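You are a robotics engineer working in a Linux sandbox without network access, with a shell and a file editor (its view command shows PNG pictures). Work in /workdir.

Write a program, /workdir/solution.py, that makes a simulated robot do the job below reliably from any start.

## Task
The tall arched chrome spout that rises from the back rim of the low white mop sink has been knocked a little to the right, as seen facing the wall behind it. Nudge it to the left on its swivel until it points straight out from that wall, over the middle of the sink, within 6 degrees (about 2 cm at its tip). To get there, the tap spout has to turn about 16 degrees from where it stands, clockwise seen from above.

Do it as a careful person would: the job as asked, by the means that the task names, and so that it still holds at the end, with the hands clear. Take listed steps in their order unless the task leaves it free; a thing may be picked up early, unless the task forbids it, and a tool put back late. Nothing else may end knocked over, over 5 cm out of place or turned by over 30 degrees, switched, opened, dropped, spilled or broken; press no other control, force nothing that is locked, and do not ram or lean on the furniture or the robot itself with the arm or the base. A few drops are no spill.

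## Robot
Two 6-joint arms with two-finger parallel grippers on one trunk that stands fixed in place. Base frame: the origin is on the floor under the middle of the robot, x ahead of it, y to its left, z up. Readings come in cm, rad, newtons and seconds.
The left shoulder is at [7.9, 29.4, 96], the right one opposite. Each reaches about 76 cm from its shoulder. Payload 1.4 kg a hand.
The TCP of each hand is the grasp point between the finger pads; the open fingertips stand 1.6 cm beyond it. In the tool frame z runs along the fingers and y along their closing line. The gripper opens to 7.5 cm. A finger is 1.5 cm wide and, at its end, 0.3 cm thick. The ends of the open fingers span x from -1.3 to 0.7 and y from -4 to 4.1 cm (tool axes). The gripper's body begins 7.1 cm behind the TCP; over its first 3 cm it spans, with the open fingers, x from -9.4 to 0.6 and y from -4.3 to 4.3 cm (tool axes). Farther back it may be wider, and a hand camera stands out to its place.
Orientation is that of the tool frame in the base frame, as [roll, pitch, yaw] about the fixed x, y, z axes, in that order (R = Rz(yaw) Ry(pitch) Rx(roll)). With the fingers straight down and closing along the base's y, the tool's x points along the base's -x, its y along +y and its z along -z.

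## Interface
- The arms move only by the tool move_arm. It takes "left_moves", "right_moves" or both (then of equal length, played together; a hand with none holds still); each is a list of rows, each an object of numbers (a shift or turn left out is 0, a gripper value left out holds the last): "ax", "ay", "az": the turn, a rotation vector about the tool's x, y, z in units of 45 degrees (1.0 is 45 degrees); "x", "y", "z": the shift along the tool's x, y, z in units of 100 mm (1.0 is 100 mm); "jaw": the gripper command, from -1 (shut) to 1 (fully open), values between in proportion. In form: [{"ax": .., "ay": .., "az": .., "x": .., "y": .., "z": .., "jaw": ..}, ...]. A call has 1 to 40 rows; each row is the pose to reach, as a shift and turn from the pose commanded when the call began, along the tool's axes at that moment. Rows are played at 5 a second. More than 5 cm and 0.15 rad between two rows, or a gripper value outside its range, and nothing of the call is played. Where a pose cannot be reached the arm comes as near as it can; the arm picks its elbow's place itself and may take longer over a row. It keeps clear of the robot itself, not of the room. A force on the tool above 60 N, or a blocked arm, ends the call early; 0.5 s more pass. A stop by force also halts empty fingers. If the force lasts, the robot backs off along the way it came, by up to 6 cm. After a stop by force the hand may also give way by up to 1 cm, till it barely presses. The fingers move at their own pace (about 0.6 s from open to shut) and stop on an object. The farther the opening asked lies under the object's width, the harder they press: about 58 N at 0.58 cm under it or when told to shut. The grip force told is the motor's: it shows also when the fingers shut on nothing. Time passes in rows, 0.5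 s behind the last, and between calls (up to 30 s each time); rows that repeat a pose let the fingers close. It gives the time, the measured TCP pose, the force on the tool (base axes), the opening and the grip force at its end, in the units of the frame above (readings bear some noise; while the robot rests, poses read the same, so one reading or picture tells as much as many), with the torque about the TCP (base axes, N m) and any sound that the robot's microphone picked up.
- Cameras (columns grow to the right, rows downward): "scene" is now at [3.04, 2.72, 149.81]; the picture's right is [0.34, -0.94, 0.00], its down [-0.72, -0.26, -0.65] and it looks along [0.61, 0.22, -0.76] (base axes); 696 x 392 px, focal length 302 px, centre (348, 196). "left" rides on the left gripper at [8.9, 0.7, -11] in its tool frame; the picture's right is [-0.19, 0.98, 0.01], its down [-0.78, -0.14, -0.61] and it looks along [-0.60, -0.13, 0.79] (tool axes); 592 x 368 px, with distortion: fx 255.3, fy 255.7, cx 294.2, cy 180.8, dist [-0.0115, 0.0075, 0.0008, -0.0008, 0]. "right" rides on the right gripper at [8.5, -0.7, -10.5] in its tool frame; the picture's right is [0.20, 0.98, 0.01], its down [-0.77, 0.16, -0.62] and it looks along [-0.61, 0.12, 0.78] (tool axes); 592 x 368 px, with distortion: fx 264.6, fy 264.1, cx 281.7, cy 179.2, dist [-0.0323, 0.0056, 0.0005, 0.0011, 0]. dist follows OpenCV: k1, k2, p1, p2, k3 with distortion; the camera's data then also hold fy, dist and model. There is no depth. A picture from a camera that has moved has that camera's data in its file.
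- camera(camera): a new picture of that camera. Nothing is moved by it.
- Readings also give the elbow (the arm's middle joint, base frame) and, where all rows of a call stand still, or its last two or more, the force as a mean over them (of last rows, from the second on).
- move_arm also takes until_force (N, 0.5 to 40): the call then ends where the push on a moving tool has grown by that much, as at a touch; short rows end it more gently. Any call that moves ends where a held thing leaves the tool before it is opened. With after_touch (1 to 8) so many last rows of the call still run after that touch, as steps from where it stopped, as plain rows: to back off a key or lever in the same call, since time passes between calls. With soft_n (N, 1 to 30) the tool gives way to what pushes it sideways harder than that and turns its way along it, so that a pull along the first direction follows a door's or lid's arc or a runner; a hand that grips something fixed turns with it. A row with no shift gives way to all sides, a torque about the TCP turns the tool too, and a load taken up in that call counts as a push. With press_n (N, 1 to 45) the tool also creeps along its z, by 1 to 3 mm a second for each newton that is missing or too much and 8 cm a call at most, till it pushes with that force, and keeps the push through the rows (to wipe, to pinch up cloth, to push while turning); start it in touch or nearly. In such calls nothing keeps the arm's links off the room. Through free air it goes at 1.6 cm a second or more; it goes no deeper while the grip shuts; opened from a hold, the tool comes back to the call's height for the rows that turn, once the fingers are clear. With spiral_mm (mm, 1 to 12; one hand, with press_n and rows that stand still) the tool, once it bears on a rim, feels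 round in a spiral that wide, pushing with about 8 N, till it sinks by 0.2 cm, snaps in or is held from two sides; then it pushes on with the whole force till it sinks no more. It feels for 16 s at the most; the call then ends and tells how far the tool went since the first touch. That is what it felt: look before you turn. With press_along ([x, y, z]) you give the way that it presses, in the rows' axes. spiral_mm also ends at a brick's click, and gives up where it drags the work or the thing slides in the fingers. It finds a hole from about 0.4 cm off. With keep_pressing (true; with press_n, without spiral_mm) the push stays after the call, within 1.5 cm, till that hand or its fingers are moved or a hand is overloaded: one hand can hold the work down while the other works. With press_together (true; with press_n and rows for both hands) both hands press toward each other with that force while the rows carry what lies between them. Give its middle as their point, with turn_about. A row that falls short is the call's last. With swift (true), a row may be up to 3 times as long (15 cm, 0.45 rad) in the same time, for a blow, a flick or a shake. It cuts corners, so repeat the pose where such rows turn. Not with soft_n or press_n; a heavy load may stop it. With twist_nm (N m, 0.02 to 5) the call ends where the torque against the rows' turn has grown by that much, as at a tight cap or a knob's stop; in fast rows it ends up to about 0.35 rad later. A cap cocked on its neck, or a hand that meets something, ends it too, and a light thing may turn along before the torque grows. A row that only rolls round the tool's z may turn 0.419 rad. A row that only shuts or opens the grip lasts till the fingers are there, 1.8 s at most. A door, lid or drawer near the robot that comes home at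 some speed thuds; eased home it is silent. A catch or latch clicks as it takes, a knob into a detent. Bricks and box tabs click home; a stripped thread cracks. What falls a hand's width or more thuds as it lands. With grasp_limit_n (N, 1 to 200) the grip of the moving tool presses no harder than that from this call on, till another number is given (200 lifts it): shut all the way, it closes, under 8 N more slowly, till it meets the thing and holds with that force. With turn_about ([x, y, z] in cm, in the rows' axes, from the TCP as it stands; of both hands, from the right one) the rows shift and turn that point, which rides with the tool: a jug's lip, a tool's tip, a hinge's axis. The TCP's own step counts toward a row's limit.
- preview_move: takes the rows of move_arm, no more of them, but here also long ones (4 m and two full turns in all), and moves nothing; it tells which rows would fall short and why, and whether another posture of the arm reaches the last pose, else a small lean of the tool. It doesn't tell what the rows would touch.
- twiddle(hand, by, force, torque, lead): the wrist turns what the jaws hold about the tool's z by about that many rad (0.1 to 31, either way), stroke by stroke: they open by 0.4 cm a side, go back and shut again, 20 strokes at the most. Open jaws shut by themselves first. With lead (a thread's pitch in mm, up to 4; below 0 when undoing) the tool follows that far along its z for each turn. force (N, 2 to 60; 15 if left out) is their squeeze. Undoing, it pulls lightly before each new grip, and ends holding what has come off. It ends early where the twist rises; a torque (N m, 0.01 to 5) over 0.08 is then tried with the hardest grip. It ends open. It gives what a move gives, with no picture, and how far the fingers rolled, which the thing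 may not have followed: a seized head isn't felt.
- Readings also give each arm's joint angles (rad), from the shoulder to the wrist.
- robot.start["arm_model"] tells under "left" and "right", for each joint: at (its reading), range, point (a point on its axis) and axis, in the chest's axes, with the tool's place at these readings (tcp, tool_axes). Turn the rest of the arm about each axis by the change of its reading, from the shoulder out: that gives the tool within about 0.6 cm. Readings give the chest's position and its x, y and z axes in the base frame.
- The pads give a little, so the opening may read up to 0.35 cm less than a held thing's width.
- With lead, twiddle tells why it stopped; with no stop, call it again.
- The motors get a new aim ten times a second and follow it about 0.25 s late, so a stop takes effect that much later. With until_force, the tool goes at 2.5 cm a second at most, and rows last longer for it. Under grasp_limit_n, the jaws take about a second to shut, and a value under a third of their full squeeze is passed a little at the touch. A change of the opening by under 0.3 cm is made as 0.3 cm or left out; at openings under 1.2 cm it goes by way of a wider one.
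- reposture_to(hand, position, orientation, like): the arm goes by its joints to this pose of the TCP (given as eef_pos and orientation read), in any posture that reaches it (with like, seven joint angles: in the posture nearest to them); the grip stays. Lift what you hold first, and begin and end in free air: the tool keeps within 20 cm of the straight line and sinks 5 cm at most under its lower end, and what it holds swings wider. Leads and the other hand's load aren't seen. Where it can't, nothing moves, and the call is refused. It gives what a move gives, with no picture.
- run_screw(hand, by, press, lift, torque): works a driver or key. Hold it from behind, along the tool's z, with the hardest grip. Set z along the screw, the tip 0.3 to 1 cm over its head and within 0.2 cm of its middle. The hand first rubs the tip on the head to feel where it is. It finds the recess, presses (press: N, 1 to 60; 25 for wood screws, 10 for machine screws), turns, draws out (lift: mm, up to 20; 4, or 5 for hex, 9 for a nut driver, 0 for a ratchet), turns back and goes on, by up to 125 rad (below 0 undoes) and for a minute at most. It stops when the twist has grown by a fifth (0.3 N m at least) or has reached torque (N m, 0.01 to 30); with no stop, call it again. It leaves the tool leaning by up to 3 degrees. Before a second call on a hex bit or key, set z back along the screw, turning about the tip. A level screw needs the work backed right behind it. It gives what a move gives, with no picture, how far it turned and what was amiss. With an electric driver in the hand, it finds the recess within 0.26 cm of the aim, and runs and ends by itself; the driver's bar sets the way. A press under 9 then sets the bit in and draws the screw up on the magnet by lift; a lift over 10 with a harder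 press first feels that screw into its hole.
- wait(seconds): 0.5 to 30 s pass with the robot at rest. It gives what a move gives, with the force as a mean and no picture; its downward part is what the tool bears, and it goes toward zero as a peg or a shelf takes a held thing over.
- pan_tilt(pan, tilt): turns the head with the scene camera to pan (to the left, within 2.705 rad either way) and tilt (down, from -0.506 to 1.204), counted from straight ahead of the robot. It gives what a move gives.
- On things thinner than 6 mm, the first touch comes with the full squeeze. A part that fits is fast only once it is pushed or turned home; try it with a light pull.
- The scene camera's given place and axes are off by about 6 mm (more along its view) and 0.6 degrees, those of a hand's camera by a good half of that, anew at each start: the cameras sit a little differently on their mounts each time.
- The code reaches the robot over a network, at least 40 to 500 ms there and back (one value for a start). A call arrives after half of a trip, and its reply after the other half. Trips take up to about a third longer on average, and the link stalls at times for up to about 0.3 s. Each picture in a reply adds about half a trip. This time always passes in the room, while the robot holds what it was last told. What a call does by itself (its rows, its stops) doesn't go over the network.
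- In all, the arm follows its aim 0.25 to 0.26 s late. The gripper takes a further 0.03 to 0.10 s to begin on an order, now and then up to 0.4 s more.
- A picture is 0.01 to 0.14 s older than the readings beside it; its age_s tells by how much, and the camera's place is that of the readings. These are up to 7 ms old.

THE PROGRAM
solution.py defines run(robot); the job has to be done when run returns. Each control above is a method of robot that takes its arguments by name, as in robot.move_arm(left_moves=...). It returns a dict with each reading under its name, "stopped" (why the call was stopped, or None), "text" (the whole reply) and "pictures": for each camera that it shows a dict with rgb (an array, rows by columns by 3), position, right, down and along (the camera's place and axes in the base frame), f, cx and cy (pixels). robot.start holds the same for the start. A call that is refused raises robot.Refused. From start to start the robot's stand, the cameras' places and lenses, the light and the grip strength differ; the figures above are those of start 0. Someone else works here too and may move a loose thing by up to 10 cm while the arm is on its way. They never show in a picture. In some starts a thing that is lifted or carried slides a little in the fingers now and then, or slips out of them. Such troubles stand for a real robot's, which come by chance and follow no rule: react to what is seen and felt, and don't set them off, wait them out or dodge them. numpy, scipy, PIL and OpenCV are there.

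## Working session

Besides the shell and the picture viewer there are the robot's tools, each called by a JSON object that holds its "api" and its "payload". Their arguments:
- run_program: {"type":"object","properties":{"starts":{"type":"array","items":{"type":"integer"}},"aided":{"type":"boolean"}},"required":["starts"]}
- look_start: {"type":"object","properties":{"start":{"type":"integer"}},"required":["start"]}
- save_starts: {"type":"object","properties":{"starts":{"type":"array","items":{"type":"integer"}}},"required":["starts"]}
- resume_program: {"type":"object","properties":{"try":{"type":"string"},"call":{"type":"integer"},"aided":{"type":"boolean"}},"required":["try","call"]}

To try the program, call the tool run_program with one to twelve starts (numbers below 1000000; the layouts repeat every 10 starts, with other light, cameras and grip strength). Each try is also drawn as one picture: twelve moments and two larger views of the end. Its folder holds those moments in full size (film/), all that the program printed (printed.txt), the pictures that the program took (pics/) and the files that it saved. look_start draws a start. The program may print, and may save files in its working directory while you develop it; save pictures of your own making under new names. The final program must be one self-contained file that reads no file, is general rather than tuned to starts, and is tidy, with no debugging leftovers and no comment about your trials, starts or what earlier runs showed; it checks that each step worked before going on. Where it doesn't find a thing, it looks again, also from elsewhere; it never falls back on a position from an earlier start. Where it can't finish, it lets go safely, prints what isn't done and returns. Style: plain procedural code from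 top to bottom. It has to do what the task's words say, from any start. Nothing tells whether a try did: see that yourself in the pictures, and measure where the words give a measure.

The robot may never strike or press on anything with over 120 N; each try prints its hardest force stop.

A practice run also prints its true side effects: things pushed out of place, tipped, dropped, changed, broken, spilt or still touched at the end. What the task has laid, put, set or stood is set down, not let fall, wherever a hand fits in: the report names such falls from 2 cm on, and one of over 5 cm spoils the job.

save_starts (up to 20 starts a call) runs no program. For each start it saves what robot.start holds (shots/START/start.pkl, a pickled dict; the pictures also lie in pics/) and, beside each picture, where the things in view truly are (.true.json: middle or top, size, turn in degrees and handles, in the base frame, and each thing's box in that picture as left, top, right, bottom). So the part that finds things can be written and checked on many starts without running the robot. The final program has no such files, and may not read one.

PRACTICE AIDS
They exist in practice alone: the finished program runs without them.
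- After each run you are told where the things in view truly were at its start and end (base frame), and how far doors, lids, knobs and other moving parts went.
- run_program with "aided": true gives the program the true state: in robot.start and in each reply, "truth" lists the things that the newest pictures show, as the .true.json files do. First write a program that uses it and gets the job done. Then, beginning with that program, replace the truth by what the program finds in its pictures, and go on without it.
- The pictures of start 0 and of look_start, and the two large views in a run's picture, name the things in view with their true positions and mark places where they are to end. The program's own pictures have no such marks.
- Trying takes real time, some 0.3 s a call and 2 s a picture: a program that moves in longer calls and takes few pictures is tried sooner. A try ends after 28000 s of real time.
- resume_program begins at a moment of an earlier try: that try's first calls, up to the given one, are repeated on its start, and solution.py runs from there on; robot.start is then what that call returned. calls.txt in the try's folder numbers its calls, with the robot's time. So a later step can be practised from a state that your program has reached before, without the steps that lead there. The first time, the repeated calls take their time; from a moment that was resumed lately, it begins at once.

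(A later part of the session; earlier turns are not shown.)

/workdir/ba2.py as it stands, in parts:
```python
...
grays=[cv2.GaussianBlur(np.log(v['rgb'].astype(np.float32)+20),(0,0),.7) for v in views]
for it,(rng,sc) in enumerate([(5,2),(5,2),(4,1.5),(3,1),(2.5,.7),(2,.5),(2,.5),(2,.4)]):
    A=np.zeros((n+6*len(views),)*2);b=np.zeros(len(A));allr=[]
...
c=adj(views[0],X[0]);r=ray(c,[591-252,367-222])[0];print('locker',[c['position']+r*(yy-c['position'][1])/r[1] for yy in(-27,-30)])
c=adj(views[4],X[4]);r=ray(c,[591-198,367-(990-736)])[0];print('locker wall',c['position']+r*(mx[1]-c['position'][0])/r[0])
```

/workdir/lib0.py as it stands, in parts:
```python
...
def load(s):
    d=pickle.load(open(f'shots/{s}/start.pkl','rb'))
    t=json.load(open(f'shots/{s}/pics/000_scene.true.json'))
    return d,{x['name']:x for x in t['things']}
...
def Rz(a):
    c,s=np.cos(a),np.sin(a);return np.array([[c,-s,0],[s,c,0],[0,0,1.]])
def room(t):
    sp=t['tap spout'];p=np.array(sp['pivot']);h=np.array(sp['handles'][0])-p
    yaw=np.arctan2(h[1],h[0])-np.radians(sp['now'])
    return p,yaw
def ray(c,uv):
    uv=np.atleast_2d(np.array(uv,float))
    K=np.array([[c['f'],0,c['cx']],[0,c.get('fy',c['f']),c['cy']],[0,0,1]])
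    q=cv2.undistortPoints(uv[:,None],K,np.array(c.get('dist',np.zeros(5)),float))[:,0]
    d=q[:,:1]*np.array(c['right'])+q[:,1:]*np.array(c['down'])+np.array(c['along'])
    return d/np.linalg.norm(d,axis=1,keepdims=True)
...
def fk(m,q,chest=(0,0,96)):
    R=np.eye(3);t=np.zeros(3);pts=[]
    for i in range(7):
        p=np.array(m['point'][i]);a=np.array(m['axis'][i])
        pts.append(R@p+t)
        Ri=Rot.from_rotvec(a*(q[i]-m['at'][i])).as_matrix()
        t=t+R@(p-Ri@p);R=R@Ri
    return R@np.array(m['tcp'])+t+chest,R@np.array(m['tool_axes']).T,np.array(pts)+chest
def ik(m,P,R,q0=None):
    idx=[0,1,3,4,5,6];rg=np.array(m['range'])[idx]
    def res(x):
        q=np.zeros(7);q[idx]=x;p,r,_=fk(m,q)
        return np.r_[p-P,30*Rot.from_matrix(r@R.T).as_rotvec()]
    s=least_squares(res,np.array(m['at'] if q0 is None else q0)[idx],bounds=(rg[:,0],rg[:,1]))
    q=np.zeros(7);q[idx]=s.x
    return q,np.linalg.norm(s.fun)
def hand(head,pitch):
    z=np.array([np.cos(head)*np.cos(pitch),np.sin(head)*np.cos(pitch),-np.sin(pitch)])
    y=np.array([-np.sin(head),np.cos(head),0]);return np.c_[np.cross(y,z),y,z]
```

View /workdir/z.png

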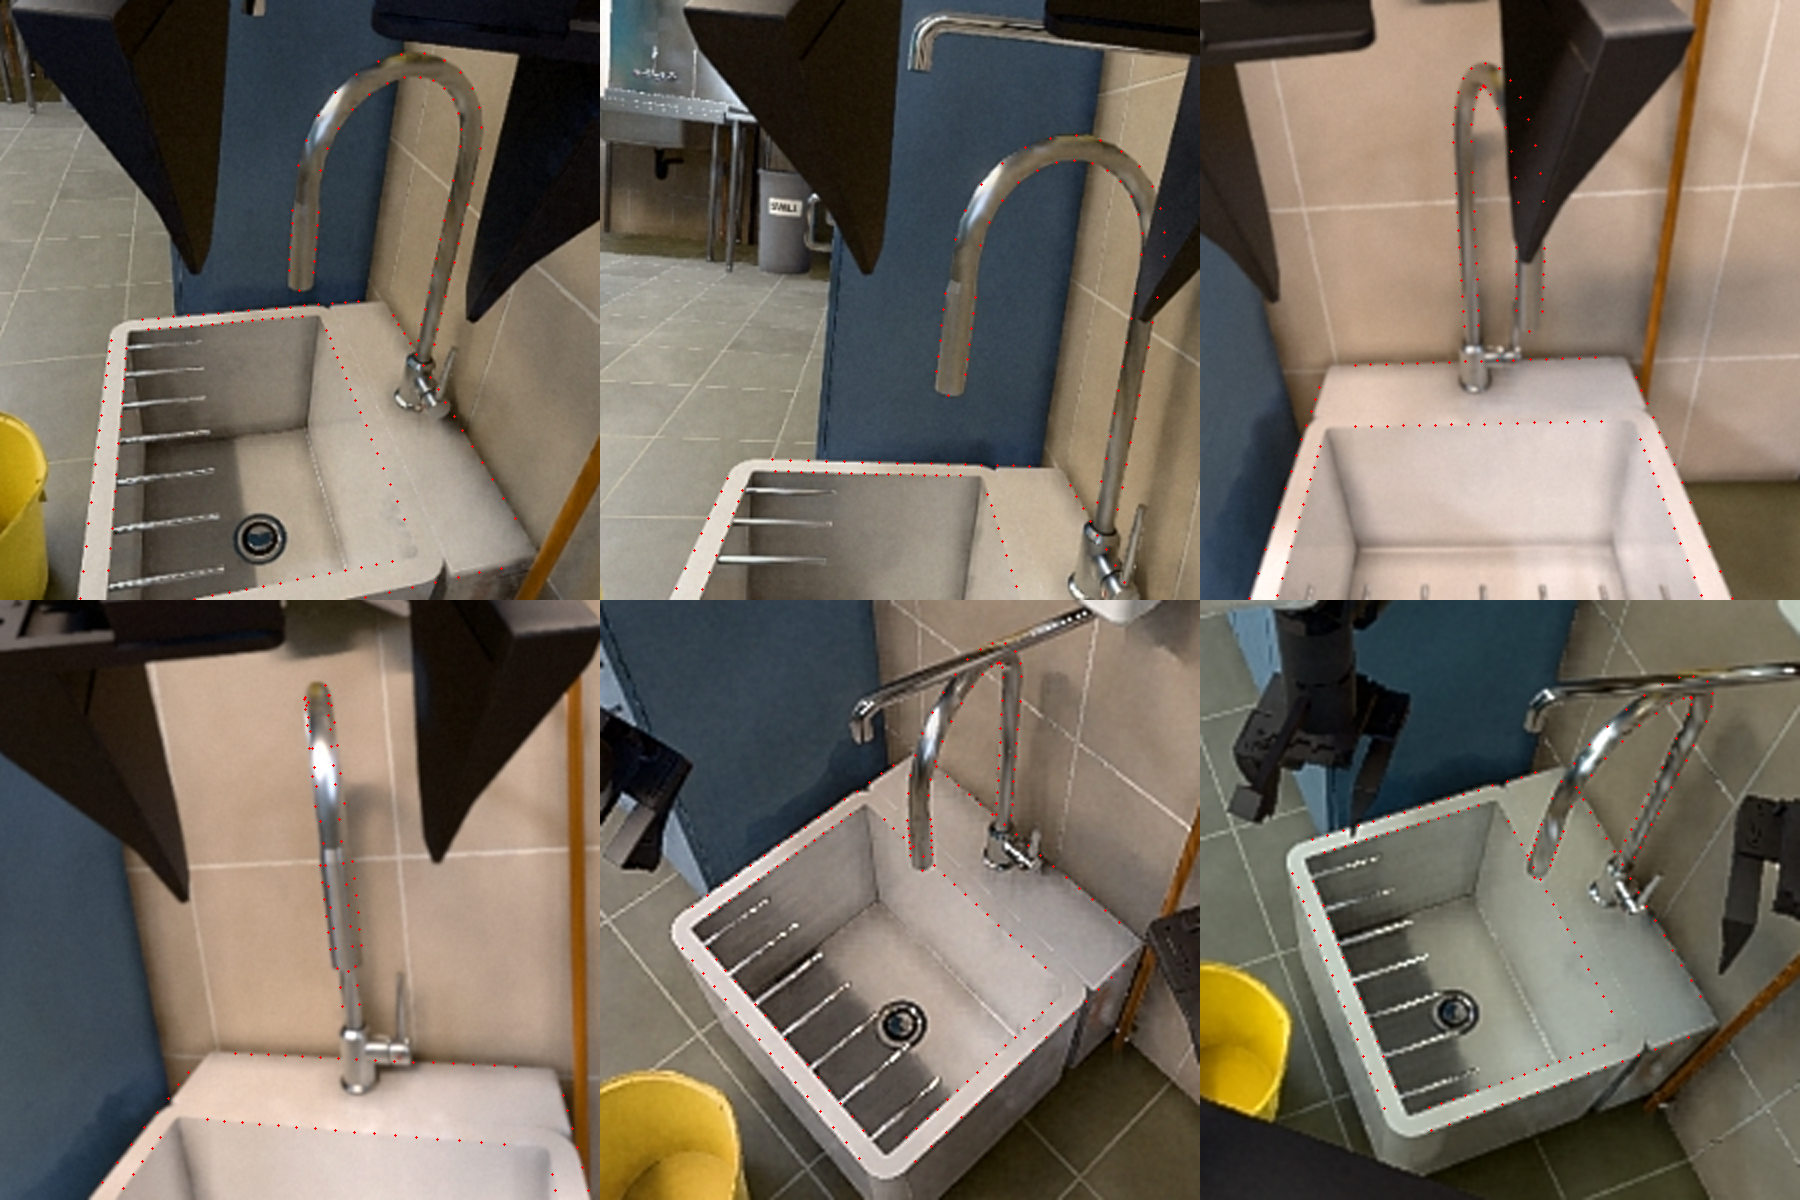

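```bash
cd /workdir; sed -i 's/enumerate(\[(5,2),(5,2),(4,1.5),(3,1),(2.5,.7),(2,.5),(2,.5),(2,.4)\])/enumerate([(5,2),(5,2),(4,1.5)]+[(2.5,1)]*14+[(2,.6)]*4)/' ba2.py; python3 ba2.py | grep zr | tail -1; python3 -c "
from lib0 import *
np.set_printoptions(precision=1,suppress=True,linewidth=200)
for s,uvs in [(13,[(180,228),(139,315)]),(8,[(174,321),(120,358)]),(16,[(264,186)]),(1,[(523,307)])]:
    d,t=load(s);c=d['pictures']['scene']
    for r in ray(c,uvs):print(s,c['position']+r*(89.3-c['position'][2])/r[2])
for s in [0,2,5,6,7,8]:
    d,t=load(s);p,y=room(t);R=Rz(y);m=d['arm_model']['left']
    for Q in [[20.5,-0.5,23],[20.5,-0.5,26],[19.7,5.7,23],[27,7.7,23],[38,2,28],[38,9,28]]:
      P=p+R@np.array(Q)
      o=[]
      for dh in (-10,0,10,20):
        ok=[pitch for pitch in range(0,75,5) if ik(m,P,hand(y+np.pi+np.radians(dh),np.radians(pitch)))[1]<.02]
        o.append((dh,ok[0],ok[-1]) if ok else None)
      print(s,Q,P,o)
"
```

```text
[ 91  75  95  57  45  43 121 105  94 114 102  96  99  94  47  96  87 105 102 103 102  98] {'zr': -9.05, 'xb': -4.88, 'xf': 44.75, 'W': 25.06, 'Wi': 22.1, 'xi0': 8.51, 'xi1': 41.77, 'ztip': 17.57, 'zhead': 26.92, 'zarc': 29.21, 'r1': 1.08, 'r2': 1.26, 'zc': -1.88, 'zd': -36.22, 'ox': 24.69, 'oy': 4.53, 'oz': 43.89}
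13 [10.  44.2 89.3]
13 [-7.5 41.  89.3]
8 [ 0.2 33.6 89.3]
8 [-7.3 39.7 89.3]
16 [-8.7 42.3 89.3]
1 [ -7.4 -41.4  89.3]
0 [20.5, -0.5, 23] [65.6 10.3 64.1] [(-10, 0, 45), (0, 0, 50), (10, 0, 50), (20, 0, 55)]
0 [20.5, -0.5, 26] [65.6 10.3 67.1] [(-10, 0, 45), (0, 0, 50), (10, 0, 55), (20, 0, 55)]
0 [19.7, 5.7, 23] [61.7  5.4 64.1] [(-10, 0, 55), (0, 0, 55), (10, 0, 60), (20, 0, 60)]
0 [27, 7.7, 23] [55.2  9.3 64.1] [(-10, 5, 70), (0, 10, 70), (10, 10, 70), (20, 15, 70)]
0 [38, 2, 28] [51.7 21.1 69.1] [(-10, 10, 70), (0, 10, 70), (10, 15, 70), (20, 20, 70)]
0 [38, 9, 28] [46.6 16.3 69.1] [(-10, 15, 70), (0, 20, 70), (10, 25, 70), (20, 25, 70)]
2 [20.5, -0.5, 23] [66.1 15.4 64.5] [(-10, 0, 50), (0, 0, 55), (10, 0, 55), (20, 0, 55)]
2 [20.5, -0.5, 26] [66.1 15.4 67.5] [(-10, 0, 50), (0, 0, 55), (10, 0, 55), (20, 0, 55)]
2 [19.7, 5.7, 23] [62.9 10.1 64.5] [(-10, 0, 55), (0, 0, 60), (10, 0, 60), (20, 0, 60)]
2 [27, 7.7, 23] [55.9 13.1 64.5] [(-10, 10, 70), (0, 10, 70), (10, 15, 70), (20, 15, 70)]
2 [38, 2, 28] [50.9 24.4 69.5] [(-10, 10, 70), (0, 15, 70), (10, 20, 70), (20, 20, 70)]
2 [38, 9, 28] [46.5 18.9 69.5] [(-10, 15, 70), (0, 20, 70), (10, 25, 70), (20, 25, 70)]
5 [20.5, -0.5, 23] [42.2 50.2 63.1] [(-10, 15, 70), (0, 20, 70), (10, 25, 70), (20, 30, 70)]
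5 [20.5, -0.5, 26] [42.2 50.2 66.1] [(-10, 15, 70), (0, 20, 70), (10, 25, 70), (20, 30, 70)]
5 [19.7, 5.7, 23] [42.6 44.  63.1] [(-10, 20, 70), (0, 30, 70), (10, 30, 70), (20, 35, 70)]
5 [27, 7.7, 23] [35.2 42.4 63.1] [(-10, 30, 70), (0, 35, 70), (10, 40, 70), (20, 45, 70)]
5 [38, 2, 28] [24.5 48.8 68.1] [(-10, 10, 70), (0, 5, 70), (10, 25, 70), (20, 40, 70)]
5 [38, 9, 28] [24.1 41.8 68.1] [(-10, 10, 70), (0, 30, 70), (10, 45, 70), (20, 50, 70)]
6 [20.5, -0.5, 23] [39.4 54.6 64. ] [(-10, 10, 70), (0, 20, 70), (10, 25, 70), (20, 30, 70)]
6 [20.5, -0.5, 26] [39.4 54.6 67. ] [(-10, 10, 70), (0, 15, 70), (10, 25, 70), (20, 25, 70)]
6 [19.7, 5.7, 23] [40.2 48.4 64. ] [(-10, 20, 70), (0, 25, 70), (10, 30, 70), (20, 35, 70)]
6 [27, 7.7, 23] [32.9 46.4 64. ] [(-10, 20, 70), (0, 35, 70), (10, 40, 70), (20, 40, 70)]
6 [38, 2, 28] [21.9 52.1 69. ] [(-10, 15, 70), (0, 5, 70), (10, 15, 70), (20, 30, 70)]
6 [38, 9, 28] [21.9 45.1 69. ] [(-10, 15, 70), (0, 5, 70), (10, 40, 70), (20, 45, 70)]
7 [20.5, -0.5, 23] [66.7  3.  63.2] [(-10, 10, 30), (0, 0, 35), (10, 0, 40), (20, 0, 40)]
7 [20.5, -0.5, 26] [66.7  3.  66.2] [(-10, 0, 35), (0, 0, 40), (10, 0, 40), (20, 0, 45)]
7 [19.7, 5.7, 23] [62.6 -1.7 63.2] [(-10, 0, 40), (0, 0, 45), (10, 0, 45), (20, 0, 45)]
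7 [27, 7.7, 23] [56.3  2.4 63.2] [(-10, 0, 65), (0, 5, 65), (10, 5, 65), (20, 5, 65)]
7 [38, 2, 28] [53.2 14.5 68.2] [(-10, 5, 70), (0, 10, 70), (10, 15, 70), (20, 15, 70)]
7 [38, 9, 28] [48.   9.8 68.2] [(-10, 15, 70), (0, 15, 70), (10, 20, 70), (20, 20, 70)]
8 [20.5, -0.5, 23] [72.3  3.2 63.4] [None, None, None, None]
8 [20.5, -0.5, 26] [72.3  3.2 66.4] [None, None, None, (20, 5, 20)]
8 [19.7, 5.7, 23] [68.4 -1.7 63.4] [None, None, (10, 10, 20), (20, 5, 25)]
8 [27, 7.7, 23] [61.9  2.2 63.4] [(-10, 0, 50), (0, 0, 50), (10, 0, 55), (20, 0, 55)]
8 [38, 2, 28] [58.4 14.1 68.4] [(-10, 0, 70), (0, 5, 70), (10, 10, 70), (20, 10, 70)]
8 [38, 9, 28] [53.4  9.3 68.4] [(-10, 10, 70), (0, 10, 70), (10, 15, 70), (20, 15, 70)]
```

```bash
cd /workdir; cat > solution.py <<'E'
import numpy as np, pickle
from scipy.spatial.transform import Rotation as Rot
np.set_printoptions(precision=2,suppress=True,linewidth=200)
def Rz(a):
    c,s=np.cos(a),np.sin(a);return np.array([[c,-s,0],[s,c,0],[0,0,1.]])
def hand(head,pitch):
    z=np.array([np.cos(head)*np.cos(pitch),np.sin(head)*np.cos(pitch),-np.sin(pitch)])
    y=np.array([-np.sin(head),np.cos(head),0]);return np.c_[np.cross(y,z),y,z]
def rows_to(a,b,step=3,turn=.12):
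    d=a[1].T@(b[0]-a[0]);w=Rot.from_matrix(a[1].T@b[1]).as_rotvec()
    n=int(max(np.linalg.norm(d)/step,np.linalg.norm(w)/turn))+1
    return [dict(zip(['x','y','z','ax','ay','az'],map(float,np.r_[d/10,w/(np.pi/4)]*min(k/n,1)))) for k in range(1,n+2)]
def spout(r):
    tr=r['truth'];tr=tr['things'] if isinstance(tr,dict) else tr
    return ([x for x in tr if x['name']=='tap spout']+[{'now':None}])[0]
def run(robot):
    s=robot.start
    sp=spout(s)
    p=np.array(sp['pivot']);h=np.array(sp['handles'][0])-p
    yaw=np.arctan2(h[1],h[0])-np.radians(sp['now']);R=Rz(yaw)
    last=[s];log=[]
    pose=lambda k:(np.array(last[0][k+'_eef_pos']),Rot.from_euler('xyz',last[0][k+'_orientation']).as_matrix())
    here=lambda k:(pose(k)[0]-p)@R
    def go(k,Q,dh,pitch,jaw=None,step=3,**kw):
        b=(p+R@np.array(Q),pose(k)[1] if dh is None else hand(yaw+np.pi+np.radians(dh),np.radians(pitch)))
        rows=rows_to(pose(k),b,step)
        if jaw is not None:
            for r in rows:r['jaw']=jaw
        pv=robot.preview_move(**{k+'_moves':rows})
        if 'every row is in' not in pv['text']:print('PREVIEW',pv['text'])
        r=robot.move_arm(**{k+'_moves':rows},**kw);last[0]=r
        print(k,np.array(Q),r['stopped'],'err',here(k)-Q,'F',np.array(r[k+'_ft_force'])@R,spout(r)['now'])
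    def look(*names):
        for k in names:log.append(robot.camera(camera=k))
        print('look',spout(log[-1])['now'])
    q=here('right');go('right',[q[0],max(q[1],48),q[2]],None,None)
    t=p+R@np.array([12,0,15])-s['pictures']['scene']['position']
    robot.pan_tilt(pan=float(np.arctan2(t[1],t[0])),tilt=float(np.arctan2(-t[2],np.hypot(*t[:2]))))
    q=here('left');go('left',[max(q[0],42),-2,q[2]],-5,75)
    go('left',[40,-2,29],-12,52)
    look('scene','left')
    sh=(np.array([6,30,96])-p)@R;D=np.hypot(sh[0]-21,sh[1]);arm=np.degrees(np.arctan2(sh[1],sh[0]-21))
    pitch=np.interp(D,[40,60,70],[30,22,15]);dh=np.interp(D,[40,70],[-5,arm]);z=np.interp(D,[64,70],[25,27.5])
    print('D',D,pitch,dh,z)
    hd=-Rz(np.radians(dh))[:,0];lf=-Rz(np.radians(dh))[:,1]
    head=lambda a:Rz(np.radians(a))@[21,0,z]
    a0=16;rng=np.random.default_rng(int(s['pictures']['scene']['f']*10))
    for a1 in [rng.uniform(4,9),rng.uniform(-1,2),-6]:
        go('left',head(a0)-4.5*lf-7*hd,dh,pitch+10,jaw=-1)
        look('left')
        go('left',head(a0)-4.5*lf,dh,pitch,step=1.5)
        for a in np.linspace(a0,a1,3):go('left',head(a)-1.6*lf,dh,pitch,step=.5,until_force=25)
        go('left',head(a1)-3.5*lf,dh,pitch,step=1)
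        go('left',head(a1)-3.5*lf-7*hd,dh,pitch+10)
        go('left',[40,-2,29],-12,52,jaw=1)
        look('scene','left');a0=spout(log[-1])['now']
    pickle.dump((p,yaw,s,log),open('log.pkl','wb'))
E
```

```text
(no output)
```

{"api": "run_program", "payload": {"starts": [0,8,15], "aided": true}}

```text
start 0: the program ran to its end; ended at 70 s after 66 calls; force stops 0; side effects: none; picture: runs/003_start0/film.png
truly, at the start (base frame, cm): tap spout middle [72.2, -0.6, 68.3], turned to 16.0 degrees (shut 0.0, open 60.0); doser water valve middle [58.6, -22.8, 100.1], turned to 90.0 degrees (shut 0.0, open 90.0); doser tap middle [67.5, -8.3, 101.1], turned to 0.0 degrees (shut 0.0, open 90.0)
truly, at the end (base frame, cm): tap spout middle [74.3, 1.8, 68.3], turned to -5.6 degrees (shut 0.0, open 60.0); doser water valve middle [58.6, -22.8, 100.1], turned to 90.0 degrees (shut 0.0, open 90.0); sixth locker latch middle [81.8, 45.3, 77.2], turned to 90.0 degrees (shut 0.0, open 90.0); doser tap middle [67.5, -8.3, 101.1], turned to 0.0 degrees (shut 0.0, open 90.0)
truly, parts that move: tap spout turns from 0 (shut) to 60 (open) degrees: 16 at the start, -5.6 to 16 on the way, -5.6 at the end; doser water valve turns from 0 (shut) to 90 (open) degrees: 90 at the start, 90 to 90 on the way, 90 at the end; doser tap turns from 0 (shut) to 90 (open) degrees: 0 at the start, 0 to 0 on the way, 0 at the end; sixth locker latch turns from 0 (shut) to 90 (open) degrees: 90 at the start, 90 to 90 on the way, 90 at the end; tap lever turns from 0 (shut) to 40 (open) degrees: 0 at the start, 0 to 0 on the way, 0 at the end
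right [25.09 48.   46.22] None err [ 0.03 -0.16 -0.05] F [-0.92 -3.83  0.8 ] 16.0
left [49.05 -2.   47.64] None err [0.06 0.11 0.21] F [ 2.43  2.52 -0.7 ] 16.0
left [40 -2 29] None err [ 0.02 -0.09  0.09] F [2.81 1.32 1.5 ] 16.0
look 16.0
D 62.1136577829941 20.52043955190413 18.95039456930257 25.0
left [25.35 12.32 25.  ] None err [-0.09  0.41  0.2 ] F [4.78 1.78 6.1 ] 16.0
look 16.0
left [18.73 10.04 25.  ] None err [-0.12  0.15  0.09] F [2.65 2.45 4.2 ] 16.0
left [19.67  7.3  25.  ] None err [-0.02 -0.06 -0.02] F [1.19 0.94 1.7 ] 15.9
left [20.09  5.57 25.  ] None err [-0.05  0.31 -0.  ] F [2.79 2.31 3.7 ] 12.2
left [20.36  3.8  25.  ] None err [ 0.06 -0.1  -0.01] F [2.84 3.66 4.  ] 6.1
left [19.74  5.6  25.  ] None err [ 0.01 -0.5  -0.  ] F [ 0.36 -0.35 -0.6 ] 6.1
left [26.36  7.87 25.  ] None err [ 0.17  0.16 -0.68] F [-3.01 -1.96 -6.9 ] 6.1
left [40 -2 29] None err [ 0.4   0.42 -0.4 ] F [ 0.62  0.79 -2.4 ] 6.1
look 6.1
left [26.04  8.76 25.  ] None err [-0.33 -0.51  1.33] F [0.55 1.14 0.3 ] 6.1
look 6.1
left [19.42  6.49 25.  ] None err [-0.12 -0.05  0.09] F [3.02 1.11 4.2 ] 6.1
left [20.36  3.74 25.  ] None err [-0.13  0.23  0.09] F [3.43 1.97 1.8 ] 6.1
left [20.44  2.88 25.  ] None err [-0.25  0.29  0.12] F [3.21 2.32 3.2 ] 4.6
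left [20.47  2.02 25.  ] None err [-0.03 -0.1   0.08] F [1.96 1.02 2.  ] 1.3
left [19.86  3.82 25.  ] None err [ 0.14 -0.59 -0.09] F [-0.76 -0.79  0.7 ] 1.3
left [26.48  6.09 25.  ] None err [ 0.41  0.35 -1.01] F [-2.89 -0.4  -3.3 ] 1.3
left [40 -2 29] None err [ 0.13  0.33 -0.26] F [-0.11  2.19 -1.  ] 1.3
look 1.3
left [26.15  7.01 25.  ] None err [-0.23 -0.34  1.12] F [1.62 0.52 2.8 ] 1.3
look 1.3
left [19.53  4.73 25.  ] None err [-0.18 -0.27  0.4 ] F [3.43 1.97 4.4 ] 1.3
left [20.47  1.99 25.  ] None err [-0.1   0.19 -0.09] F [2.59 1.67 3.7 ] 1.3
left [20.46  0.65 25.  ] None err [-0.19  0.23  0.05] F [1.25 1.15 2.  ] -1.6
left [20.37 -0.68 25.  ] None err [-0.03  0.11  0.04] F [4.75 3.19 4.4 ] -5.5
left [19.75  1.12 25.  ] None err [ 0.11 -0.73 -0.05] F [-1.24 -2.    1.3 ] -5.6
left [26.37  3.39 25.  ] None err [ 0.12  0.45 -0.82] F [-1.59 -2.08 -1.8 ] -5.6
left [40 -2 29] None err [ 0.45  0.34 -0.41] F [-0.01  0.71 -2.2 ] -5.6
look -5.6

start 8: the program ran to its end; ended at 74 s after 66 calls; force stops 0; side effects: none; picture: runs/003_start8/film.png
truly, at the start (base frame, cm): tap spout middle [78.8, -7.7, 67.5], turned to 16.0 degrees (shut 0.0, open 60.0); doser water valve middle [65.1, -29.8, 99.4], turned to 90.0 degrees (shut 0.0, open 90.0); doser tap middle [74.1, -15.3, 100.3], turned to 0.0 degrees (shut 0.0, open 90.0)
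truly, at the end (base frame, cm): tap spout middle [81.0, -5.3, 67.5], turned to -6.3 degrees (shut 0.0, open 60.0); sixth locker latch middle [88.7, 38.1, 76.4], turned to 90.0 degrees (shut 0.0, open 90.0); doser water valve middle [65.1, -29.8, 99.4], turned to 90.0 degrees (shut 0.0, open 90.0)
truly, parts that move: tap spout turns from 0 (shut) to 60 (open) degrees: 16 at the start, -6.3 to 16 on the way, -6.3 at the end; doser water valve turns from 0 (shut) to 90 (open) degrees: 90 at the start, 90 to 90 on the way, 90 at the end; doser tap turns from 0 (shut) to 90 (open) degrees: 0 at the start, 0 to 0 on the way, 0 at the end; sixth locker latch turns from 0 (shut) to 90 (open) degrees: 90 at the start, 90 to 90 on the way, 90 at the end; tap lever turns from 0 (shut) to 40 (open) degrees: -0 at the start, -0 to -0 on the way, -0 at the end
right [27.25 48.   42.48] None err [ 0.05  0.1  -0.23] F [-1.83 -3.37 -0.2 ] 16.0
left [57.   -2.   47.46] None err [ 0.08 -0.07  0.19] F [ 3.15  4.32 -0.7 ] 16.0
left [40 -2 29] None err [ 0.15 -0.15  0.47] F [7.97 6.77 4.7 ] 16.0
look 16.0
D 70.87023723387269 15.0 24.131897488371862 27.5
left [24.73 12.76 27.5 ] None err [-0.26  0.73  0.02] F [5.98 1.49 4.5 ] 16.0
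look 16.0
left [18.35  9.9  27.5 ] None err [-0.36  0.05  0.27] F [8.6  1.05 4.2 ] 16.0
left [19.53  7.25 27.5 ] None err [ 0.85  0.24 -1.89] F [-5.96 -2.19 -5.1 ] 16.0
left [19.88  5.86 27.5 ] None err [ 0.55  0.6  -1.44] F [ 1.32  1.09 -2.5 ] 13.5
left [20.13  4.44 27.5 ] None err [-0.22  0.02  0.66] F [-7.81 -1.81 -6.7 ] 8.6
left [19.36  6.18 27.5 ] None err [-0.81 -1.23  2.49] F [6.89 1.58 2.6 ] 8.5
left [25.74  9.04 27.5 ] None err [ 0.17  0.21 -1.07] F [-5.75 -2.26 -3.4 ] 8.5
left [40 -2 29] None err [0.24 0.42 0.04] F [5.53 5.22 0.9 ] 8.5
look 8.5
left [25.32 10.07 27.5 ] None err [-0.23 -0.38  1.05] F [4.5  1.24 4.1 ] 8.5
look 8.5
left [18.93  7.21 27.5 ] None err [-0.18  0.11  0.36] F [7.78 2.8  4.7 ] 8.5
left [20.12  4.56 27.5 ] None err [ 0.26  0.13 -0.91] F [3.81 3.41 2.9 ] 8.5
left [20.26  3.36 27.5 ] None err [ 0.25  0.76 -0.87] F [-4.25  0.47 -2.7 ] 7.3
left [20.33  2.14 27.5 ] None err [-0.56 -0.22  1.35] F [5.17 2.53 3.9 ] 1.7
left [19.56  3.87 27.5 ] None err [-0.05 -0.92  0.91] F [0.98 0.31 2.2 ] 1.6
left [25.95  6.74 27.5 ] None err [ 0.56  0.41 -1.75] F [-4.41 -2.01 -3.2 ] 1.6
left [40 -2 29] None err [-0.38 -0.58  0.7 ] F [0.76 0.94 0.8 ] 1.6
look 1.6
left [25.54  7.55 27.5 ] None err [0.25 0.46 0.34] F [8.5  2.68 6.2 ] 1.6
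look 1.6
left [19.15  4.69 27.5 ] None err [-0.24  0.32  0.19] F [11.62  5.23  8.2 ] 1.6
left [20.34  2.05 27.5 ] None err [ 0.14 -0.08 -0.55] F [-5.27 -1.61 -2.3 ] 1.4
left [20.33  0.65 27.5 ] None err [ 0.16  0.67 -0.35] F [4.53 3.01 3.6 ] -0.1
left [20.23 -0.73 27.5 ] None err [-0.23 -0.26  0.6 ] F [7.49 3.5  4.1 ] -6.3
left [19.45  1.   27.5 ] None err [ 0.15 -1.02  0.42] F [-7.6  -4.49 -4.8 ] -6.3
left [25.84  3.86 27.5 ] None err [ 0.34  0.31 -1.39] F [-5.11 -2.45 -3.7 ] -6.3
left [40 -2 29] None err [ 0.39  0.44 -0.25] F [-3.9  -2.64 -3.  ] -6.3
look -6.3

start 15: the program ran to its end; ended at 72 s after 66 calls; force stops 0; side effects: none; picture: runs/003_start15/film.png
truly, at the start (base frame, cm): tap spout middle [54.4, 46.6, 67.3], turned to 16.0 degrees (shut 0.0, open 60.0); doser tap middle [56.1, 37.8, 100.1], turned to 0.0 degrees (shut 0.0, open 90.0); doser water valve middle [59.3, 21.1, 99.1], turned to 90.0 degrees (shut 0.0, open 90.0)
truly, at the end (base frame, cm): tap spout middle [54.4, 46.6, 67.3], turned to 16.0 degrees (shut 0.0, open 60.0); doser water valve middle [59.3, 21.1, 99.1], turned to 90.0 degrees (shut 0.0, open 90.0)
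truly, parts that move: tap spout turns from 0 (shut) to 60 (open) degrees: 16 at the start, 16 to 16 on the way, 16 at the end; doser tap turns from 0 (shut) to 90 (open) degrees: 0 at the start, 0 to 0 on the way, 0 at the end; doser water valve turns from 0 (shut) to 90 (open) degrees: 90 at the start, 90 to 90 on the way, 90 at the end; sixth locker latch turns from 0 (shut) to 90 (open) degrees: 90 at the start, 90 to 90 on the way, 90 at the end; tap lever turns from 0 (shut) to 40 (open) degrees: -0 at the start, -0 to -0 on the way, -0 at the end
e arm would meet the robot's body; short by 0.4 cm and 0.0 rad; another posture of the arm reaches the last pose)
left [20.3   7.38 25.  ] None err [12.77 -3.45  2.02] F [ 0.55 -2.37  2.5 ] 16.0
PREVIEW left hand would fall short: row 1, 2, 3, 4, 5, 6, 7, 8, 9, 10, 11, 12, 13, 14, 15, 16, 17, 18, 19, 20, 21, 22, 23, 24, 25, 26 (row 1: the arm would meet the robot's body; short by 0.4 cm and 0.0 rad; another posture of the arm reaches the last pose)
left [20.88  4.72 25.  ] None err [12.19 -0.78  2.02] F [ 0.89 -1.35  2.4 ] 16.0
left [21.11  2.   25.  ] None err [ 0.19 -0.12 -0.01] F [0.84 1.05 2.5 ] 16.0
left [21.25  3.89 25.  ] None err [-0.17 -0.09  0.09] F [ 0.04 -0.7   1.4 ] 16.0
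left [28.23  3.39 25.  ] None err [ 0.11  0.68 -0.38] F [-0.29  1.38 -1.2 ] 16.0
left [40 -2 29] None err [ 0.06 -0.04 -0.02] F [-0.57 -0.54 -2.  ] 16.0
look 16.0
PREVIEW left hand would fall short: row 4, 5, 6, 7 (row 4: the arm would meet the robot's body; short by 2.6 cm and 0.035 rad; no clear posture reaches the last pose from here; it does with the tool turned by [-0.157, 0.035, -0.209] rad about the base axes)
left [27.49  9.78 25.  ] None err [ 6.03 -6.37  2.13] F [-0.72 -1.25  1.6 ] 16.0
look 16.0
PREVIEW left hand would fall short: row 1, 2, 3, 4, 5, 6, 7, 8, 9, 10, 11 (row 1: the arm would meet the robot's body; short by 1.4 cm and 0.035 rad; another posture of the arm reaches the last pose)
left [20.51 10.28 25.  ] None err [12.99 -6.8   2.06] F [ 1.66 -0.9  -0.5 ] 16.0
PREVIEW left hand would fall short: row 1, 2, 3, 4, 5, 6, 7, 8, 9, 10, 11, 12, 13, 14, 15, 16, 17, 18, 19, 20, 21, 22, 23, 24, 25, 26, 27, 28, 29 (row 1: the arm would meet the robot's body; short by 0.5 cm and 0.017 rad; another posture of the arm reaches the last pose)
left [20.3   7.38 25.  ] None err [13.2  -3.89  2.05] F [ 0.68 -1.26  1.5 ] 16.0
PREVIEW left hand would fall short: row 2, 3, 4, 5, 6, 7, 8, 9, 10, 11, 12, 13, 14, 15, 16, 17, 18, 19, 20, 21, 22, 23, 24, 25, 26, 27 (row 2: the arm would meet the robot's body; short by 0.8 cm and 0.017 rad; another posture of the arm reaches the last pose)
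left [21.03  3.43 25.  ] None err [12.46  0.07  2.05] F [ 0.05 -0.8   1.9 ] 16.0
left [21.  -0.6 25. ] None err [ 0.06 -0.1   0.01] F [-0.21  0.09  3.8 ] 16.0
left [21.13  1.3  25.  ] None err [-0.14 -0.14  0.14] F [-0.25 -2.32  1.9 ] 16.0
left [28.12  0.8  25.  ] None err [ 0.12  0.66 -0.5 ] F [-0.87  1.05 -3.6 ] 16.0
left [40 -2 29] None err [0.08 0.26 0.17] F [-1.2  -0.08 -3.3 ] 16.0
look 16.0
```

View /workdir/runs/003_start15/film.png

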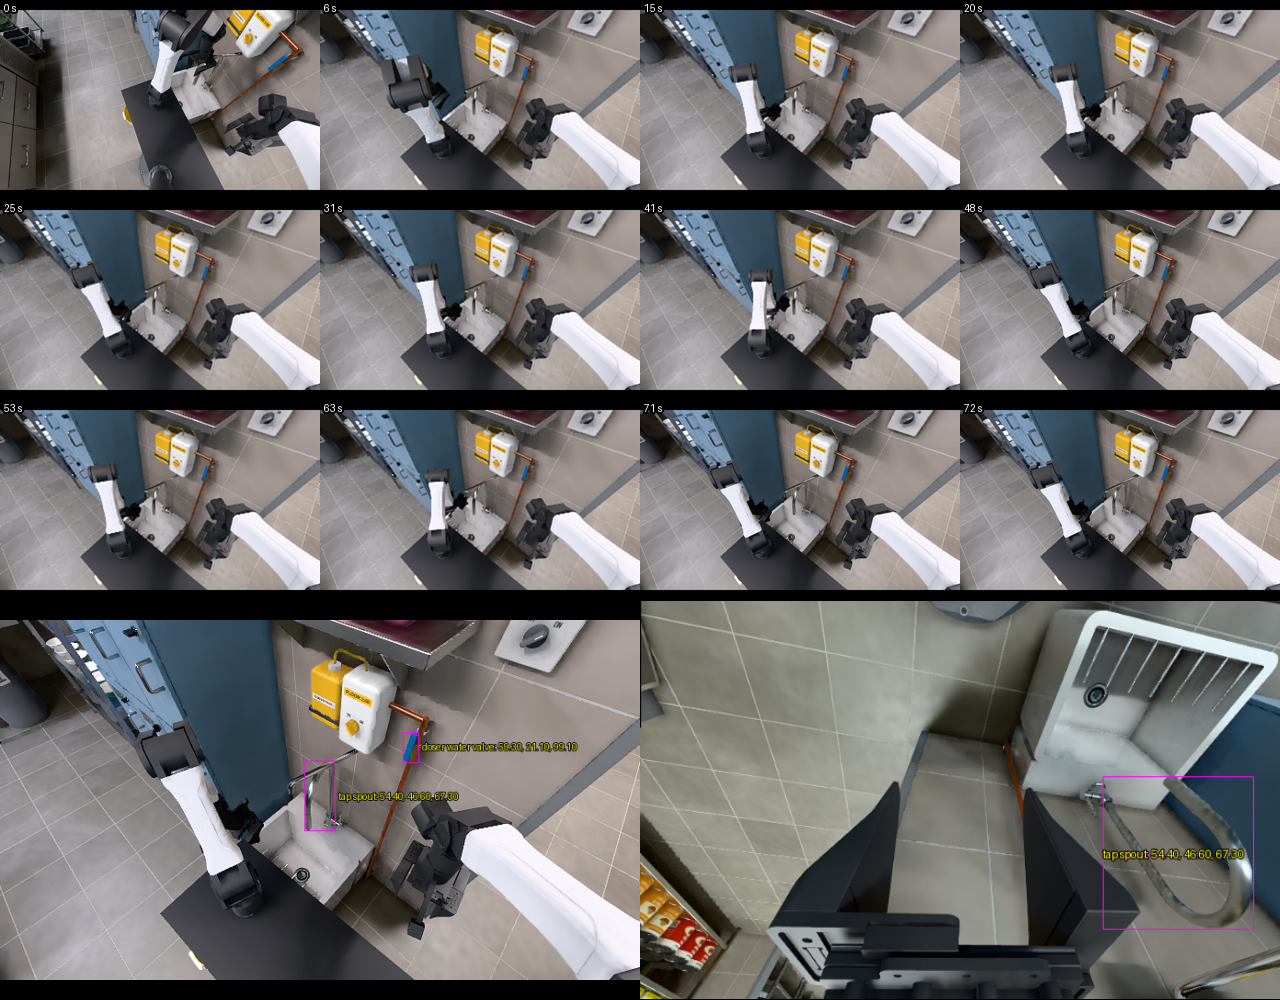

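```bash
cd /workdir; head -14 runs/003_start15/printed.txt | cut -c1-400; head -8 runs/003_start15/calls.txt | cut -c1-300; ls runs/003_start15/film
```

```text
right [32.23 49.45 50.25] None err [-0.01 -0.    0.  ] F [-0.9  -0.06 -0.4 ] 16.0
left [42.   -2.   45.89] None err [ 0.16 -0.06  0.12] F [0.1  1.61 0.1 ] 16.0
left [40 -2 29] None err [-0.21  0.14  0.06] F [0.45 0.83 2.6 ] 16.0
look 16.0
D 40.73628203312011 29.705487186751956 -4.077656187625253 25.0
PREVIEW left hand would fall short: row 4, 5, 6, 7 (row 4: the arm would meet the robot's body; short by 2.6 cm and 0.035 rad; no clear posture reaches the last pose from here; it does with the tool turned by [-0.157, 0.017, -0.209] rad about the base axes)
left [27.49  9.78 25.  ] None err [ 5.86 -5.98  2.01] F [ 1.63 -2.    1.6 ] 16.0
look 16.0
PREVIEW left hand would fall short: row 1, 2, 3, 4, 5, 6, 7, 8, 9, 10, 11 (row 1: the arm would meet the robot's body; short by 1.4 cm and 0.017 rad; another posture of the arm reaches the last pose)
left [20.51 10.28 25.  ] None err [12.72 -6.34  2.03] F [ 0.42 -1.88  1.9 ] 16.0
PREVIEW left hand would fall short: row 1, 2, 3, 4, 5, 6, 7, 8, 9, 10, 11, 12, 13, 14, 15, 16, 17, 18, 19, 20, 21, 22, 23, 24, 25, 26, 27, 28, 29 (row 1: the arm would meet the robot's body; short by 0.4 cm and 0.0 rad; another posture of the arm reaches the last pose)
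left [20.3   7.38 25.  ] None err [12.87 -3.37  1.93] F [ 1.26 -0.92  2.7 ] 16.0
PREVIEW left hand would fall short: row 1, 2, 3, 4, 5, 6, 7, 8, 9, 10, 11, 12, 13, 14, 15, 16, 17, 18, 19, 20, 21, 22, 23, 24, 25, 26, 27 (row 1: the arm would meet the robot's body; short by 0.5 cm and 0.017 rad; another posture of the arm reaches the last pose)
left [20.74  5.53 25.  ] None err [12.43 -1.53  1.94] F [ 0.86 -0.95  2.8 ] 16.0
1 0.3 s preview_move
2 1.7 s move_arm
3 3.5 s pan_tilt
4 4.0 s preview_move
5 6.3 s move_arm
6 6.7 s preview_move
7 9.0 s move_arm
8 9.5 s camera
00_0s.png
01_6s.png
02_15s.png
03_20s.png
04_25s.png
05_31s.png
06_41s.png
07_48s.png
08_53s.png
09_63s.png
10_71s.png
11_72s.png
```

```bash
cd /workdir; cp solution.py aided1.py; python3 - <<'E'
s=open('aided1.py').read()
i=s.index("    q=here('right')")
s=s[:i]+'''    go('left',[42,-2,45],-5,75)
    go('left',[40,-2,29],-12,52)
    rng=np.random.default_rng(0);out=[]
    for i in range(260):
        Q=np.array([rng.uniform(19,40),rng.uniform(-3,22),rng.uniform(22,30)]);dh=rng.uniform(-30,45);pitch=rng.uniform(25,70)
        b=(p+R@Q,hand(yaw+np.pi+np.radians(dh),np.radians(pitch)))
        t=robot.preview_move(left_moves=rows_to(pose('left'),b)[-1:])['text']
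        out.append((Q,dh,pitch,b,t))
    pickle.dump((s['arm_model'],out),open('pv.pkl','wb'))
'''
open('solution.py','w').write(s)
E
```

```text
(no output)
```

{"api": "run_program", "payload": {"starts": [15], "aided": true}}

```text
start 15: the program ran to its end; ended at 123 s after 264 calls; force stops 0; side effects: none; picture: runs/004_start15/film.png
truly, at the start (base frame, cm): tap spout middle [54.4, 46.6, 67.3], turned to 16.0 degrees (shut 0.0, open 60.0); doser tap middle [56.1, 37.8, 100.1], turned to 0.0 degrees (shut 0.0, open 90.0); doser water valve middle [59.3, 21.1, 99.1], turned to 90.0 degrees (shut 0.0, open 90.0)
truly, at the end (base frame, cm): tap spout middle [54.4, 46.6, 67.3], turned to 16.0 degrees (shut 0.0, open 60.0); doser water valve middle [59.3, 21.1, 99.1], turned to 90.0 degrees (shut 0.0, open 90.0)
truly, parts that move: tap spout turns from 0 (shut) to 60 (open) degrees: 16 at the start, 16 to 16 on the way, 16 at the end; doser tap turns from 0 (shut) to 90 (open) degrees: 0 at the start, 0 to 0 on the way, 0 at the end; doser water valve turns from 0 (shut) to 90 (open) degrees: 90 at the start, 90 to 90 on the way, 90 at the end; sixth locker latch turns from 0 (shut) to 90 (open) degrees: 90 at the start, 90 to 90 on the way, 90 at the end
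left [42 -2 45] None err [ 0.15 -0.11  0.19] F [0.52 2.94 0.4 ] 16.0
left [40 -2 29] None err [-0.06  0.22  0.13] F [0.19 1.72 2.1 ] 16.0
```

```bash
cd /workdir; cat > pv.py <<'E'
from lib0 import *
import re,collections
np.set_printoptions(precision=1,suppress=True,linewidth=200)
am,out=pickle.load(open('runs/004_start15/pv.pkl','rb'));m=am['left']
print(collections.Counter(re.sub(r'[-\d.]+','#',o[-1]) for o in out))
rows=[]
lo=np.array([-8,-42,87.]);hi=np.array([12,42,89.3])
def dist(P):return np.linalg.norm(np.maximum(np.maximum(lo-P,P-hi),0),axis=-1).min()
for Q,dh,pitch,b,t in out:
    q,e=ik(m,*b);P=fk(m,q)[2]
    if e>.05:continue
    ok='every row' in t;other='another posture' in t
    rows.append((dist(np.linspace(P[3],P[4],20)),ok,other,Q,dh,pitch,P[4],q[4]))
rows.sort(key=lambda r:r[0])
print(len(rows))
for r in rows:
    if 3<r[0]<10 or (r[0]>10 and not r[1]):print('%.1f'%r[0],int(r[1]),int(r[2]),r[3],'%.0f %.0f'%r[4:6],r[6],'%.2f'%r[7])
E
python3 pv.py
```

```text
Counter({'every row is in reach': 149, "left hand would fall short: row # (row #: the arm would meet the robot's body; short by # cm and # rad; no clear posture reaches the last pose from here; it does with the tool turned by [#, #, #] rad about the base axes)": 89, "left hand would fall short: row # (row #: the arm would meet the robot's body; short by # cm and # rad; another posture of the arm reaches the last pose)": 20, "left hand would fall short: row # (row #: the arm would meet the robot's body; short by # cm and # rad; no clear posture reaches the last pose from here)": 2})
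213
3.0 0 0 [35.5  9.  23.6] -10 27 [12.5 41.6 81.6] -1.34
3.6 0 0 [39.5  6.1 22.7] 19 57 [15.4 40.7 85.7] -1.19
4.1 0 0 [33.9 18.1 27.4] -2 51 [16.1 32.2 89.1] -1.48
4.7 0 0 [35.7 11.7 23. ] -24 40 [16.1 42.1 84.3] -0.90
4.9 0 0 [37.  12.5 23.6] 22 59 [16.9 35.2 86.6] -1.34
5.2 0 0 [32.7 16.6 24.3] -26 36 [16.2 37.  84. ] -1.40
5.2 0 0 [34.  14.7 27.5] 33 51 [17.2 31.7 89.2] -1.39
5.2 0 0 [33.1  2.  29.5] -3 30 [15.2 46.2 87.8] -1.00
5.5 0 0 [38.3  0.7 22.8] 43 55 [17.1 43.1 85.1] -1.15
5.6 0 0 [36.3  6.8 25.7] 32 56 [17.6 38.7 88.2] -1.18
5.7 0 0 [38.5  8.8 29.2] 4 59 [16.6 39.9 92.5] -0.76
5.7 0 0 [37.2  4.9 26.1] 15 58 [17.7 42.4 89.1] -0.89
5.7 0 0 [29.9 12.3 29. ] 8 42 [17.7 35.1 88.7] -1.48
5.8 0 0 [38.8 10.8 29.4] -5 59 [16.6 39.  92.9] -0.72
5.9 0 0 [36.5 16.1 23.9] -28 55 [17.9 36.6 87.2] -1.01
6.0 0 0 [33.2 11.  25.1] 17 52 [18.  36.  86.8] -1.36
6.1 0 0 [31.2  7.6 27.3] 10 44 [18.1 38.9 87.5] -1.32
6.1 0 1 [37.5 10.7 27.6] 4 61 [17.8 38.3 91.2] -0.86
6.2 0 0 [37.1  3.2 23.1] 20 57 [17.9 43.4 86.1] -0.99
6.2 0 0 [31.4 13.6 25.6] -22 38 [18.1 39.  85.9] -1.17
6.2 0 0 [39.6 18.1 25.4] 43 69 [18.2 31.4 89.6] -0.97
6.3 1 0 [35.8  5.1 28.4] -13 41 [16.3 46.6 89.9] -0.56
6.3 0 0 [33.5  6.7 23.1] 24 49 [17.7 38.3 84.2] -1.44
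6.7 1 0 [39.4 -1.2 28.3] 6 31 [10.6 48.7 87.4] -0.81
6.8 0 1 [36.  19.7 28. ] 7 63 [18.4 30.6 91.5] -1.00
6.9 1 0 [33.6  1.9 29.8] 20 49 [18.6 43.2 91.2] -0.91
7.0 0 1 [36.6 15.9 27.5] 38 62 [18.7 32.1 91.1] -0.98
7.0 0 0 [27.6 19.4 28.9] 10 42 [19.  29.8 88.4] -1.51
7.1 0 1 [36.1 13.7 29.7] 39 59 [18.2 33.2 92.7] -0.94
7.2 0 0 [38.5 21.2 22.1] 35 69 [19.1 28.9 86.4] -1.04
7.4 0 1 [38.2 12.2 27.8] 11 67 [19.  37.1 91.9] -0.75
7.5 0 0 [32.2 20.2 25.5] 42 47 [19.5 26.3 87.4] -1.16
7.6 0 0 [31.   5.  26.8] -5 43 [19.4 43.8 87.6] -0.94
7.7 0 0 [34.2 -0.9 24.8] 9 44 [17.5 47.3 85.9] -0.93
7.7 0 0 [29.1  2.8 28.4] 39 37 [19.7 38.2 86.5] -1.50
7.8 0 0 [33.1  6.3 22.4] 42 49 [18.9 37.1 83.4] -1.45
7.8 0 0 [34.6 18.3 23.1] 23 62 [19.8 30.8 86.5] -1.17
7.9 0 0 [25.6 14.9 29.2] -4 36 [19.9 34.8 87.3] -1.51
8.0 1 0 [33.6  8.  28.7] -6 53 [19.7 41.5 91.4] -0.72
8.0 0 0 [39.1 14.9 29.8] 13 69 [18.5 34.8 94. ] -0.65
8.0 1 0 [30.6 11.8 28.8] -19 43 [20.  39.9 90. ] -0.88
8.1 1 0 [39.1  0.7 29.8] 37 62 [18.2 45.4 93.2] -0.57
8.1 0 0 [31.6  0.7 24.9] 34 46 [20.  42.1 85.4] -1.24
8.1 0 1 [34.3  3.5 25.9] 29 56 [20.1 42.1 88.6] -0.93
8.2 0 0 [29.7  9.4 23.9] 32 44 [19.7 34.9 84.1] -1.51
8.3 0 0 [26.2  7.8 29.7] 12 37 [20.3 37.9 87.9] -1.40
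8.3 1 0 [36.9  1.5 25.8] 14 60 [19.2 46.1 89.2] -0.66
8.4 0 0 [32.9 13.5 22.7] 14 58 [20.2 34.9 85.5] -1.21
8.5 1 0 [39.8  3.6 28.6] -17 51 [15.8 49.2 91.9] -0.20
8.5 0 0 [35.6  3.9 22.6] 21 61 [20.4 43.3 86. ] -0.88
8.6 0 0 [26.   3.1 27.8] 6 32 [20.3 42.7 85. ] -1.36
8.7 1 0 [35.2  0.1 27.5] 0 47 [17.8 48.5 89.5] -0.61
8.8 1 0 [31.3 -0.4 30. ] 19 46 [20.1 45.1 90.8] -0.88
8.9 1 0 [34.4 14.8 29.5] -21 58 [20.2 36.8 92.9] -0.65
9.0 1 0 [34.4 10.2 25.7] -13 59 [21.  40.4 89.3] -0.71
9.0 0 0 [24.7 11.1 27.2] -15 27 [20.3 39.8 83.4] -1.47
9.0 0 0 [26.9  8.8 23.7] -3 35 [19.8 39.5 82. ] -1.46
9.0 0 1 [31.6 21.1 22.6] 7 58 [20.9 29.2 85.5] -1.21
9.1 0 1 [26.2 13.4 29.5] 21 42 [21.1 32.8 88.8] -1.35
9.2 0 1 [34.7  8.7 24.6] 25 63 [21.2 38.9 88.1] -0.89
9.3 1 0 [31.5 -0.4 26.7] 27 49 [20.9 44.5 88.1] -0.97
9.3 0 1 [33.   7.7 23.1] 20 59 [21.3 39.5 86.1] -1.01
9.6 1 0 [37.   8.7 28.6] 9 68 [21.  40.5 92.8] -0.51
9.8 0 1 [31.1  7.6 24. ] 32 54 [21.7 37.9 86.2] -1.13
9.8 1 0 [39.2  8.5 29.6] -28 28 [13.1 51.8 88.2] 0.21
9.8 0 1 [27.5  2.  22.7] 14 38 [20.8 42.8 81.6] -1.34
9.9 1 0 [34.9 11.9 26.3] -29 60 [21.9 40.3 90.2] -0.51
10.0 0 1 [27.7 17.5 27. ] 42 42 [22.  27.5 87.3] -1.18
11.5 0 1 [24.1 19.2 23.8] -21 38 [22.7 33.8 82.8] -1.41
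11.6 0 1 [25.5  9.1 29.1] 40 41 [23.6 34.  88.6] -1.20
13.2 0 1 [22.8 15.7 22.7] 2 43 [24.4 33.4 82.4] -1.35
13.6 0 1 [24.6 18.6 24.2] 21 51 [25.5 29.5 85.7] -1.08
13.8 0 1 [24.8 15.9 25.5] 44 44 [25.7 28.7 86.3] -1.03
15.1 0 1 [19.  12.8 24.4] 17 36 [26.4 33.3 82.3] -1.39
16.3 0 1 [19.4 11.5 23.5] 43 30 [27.1 30.3 80.1] -1.41
```

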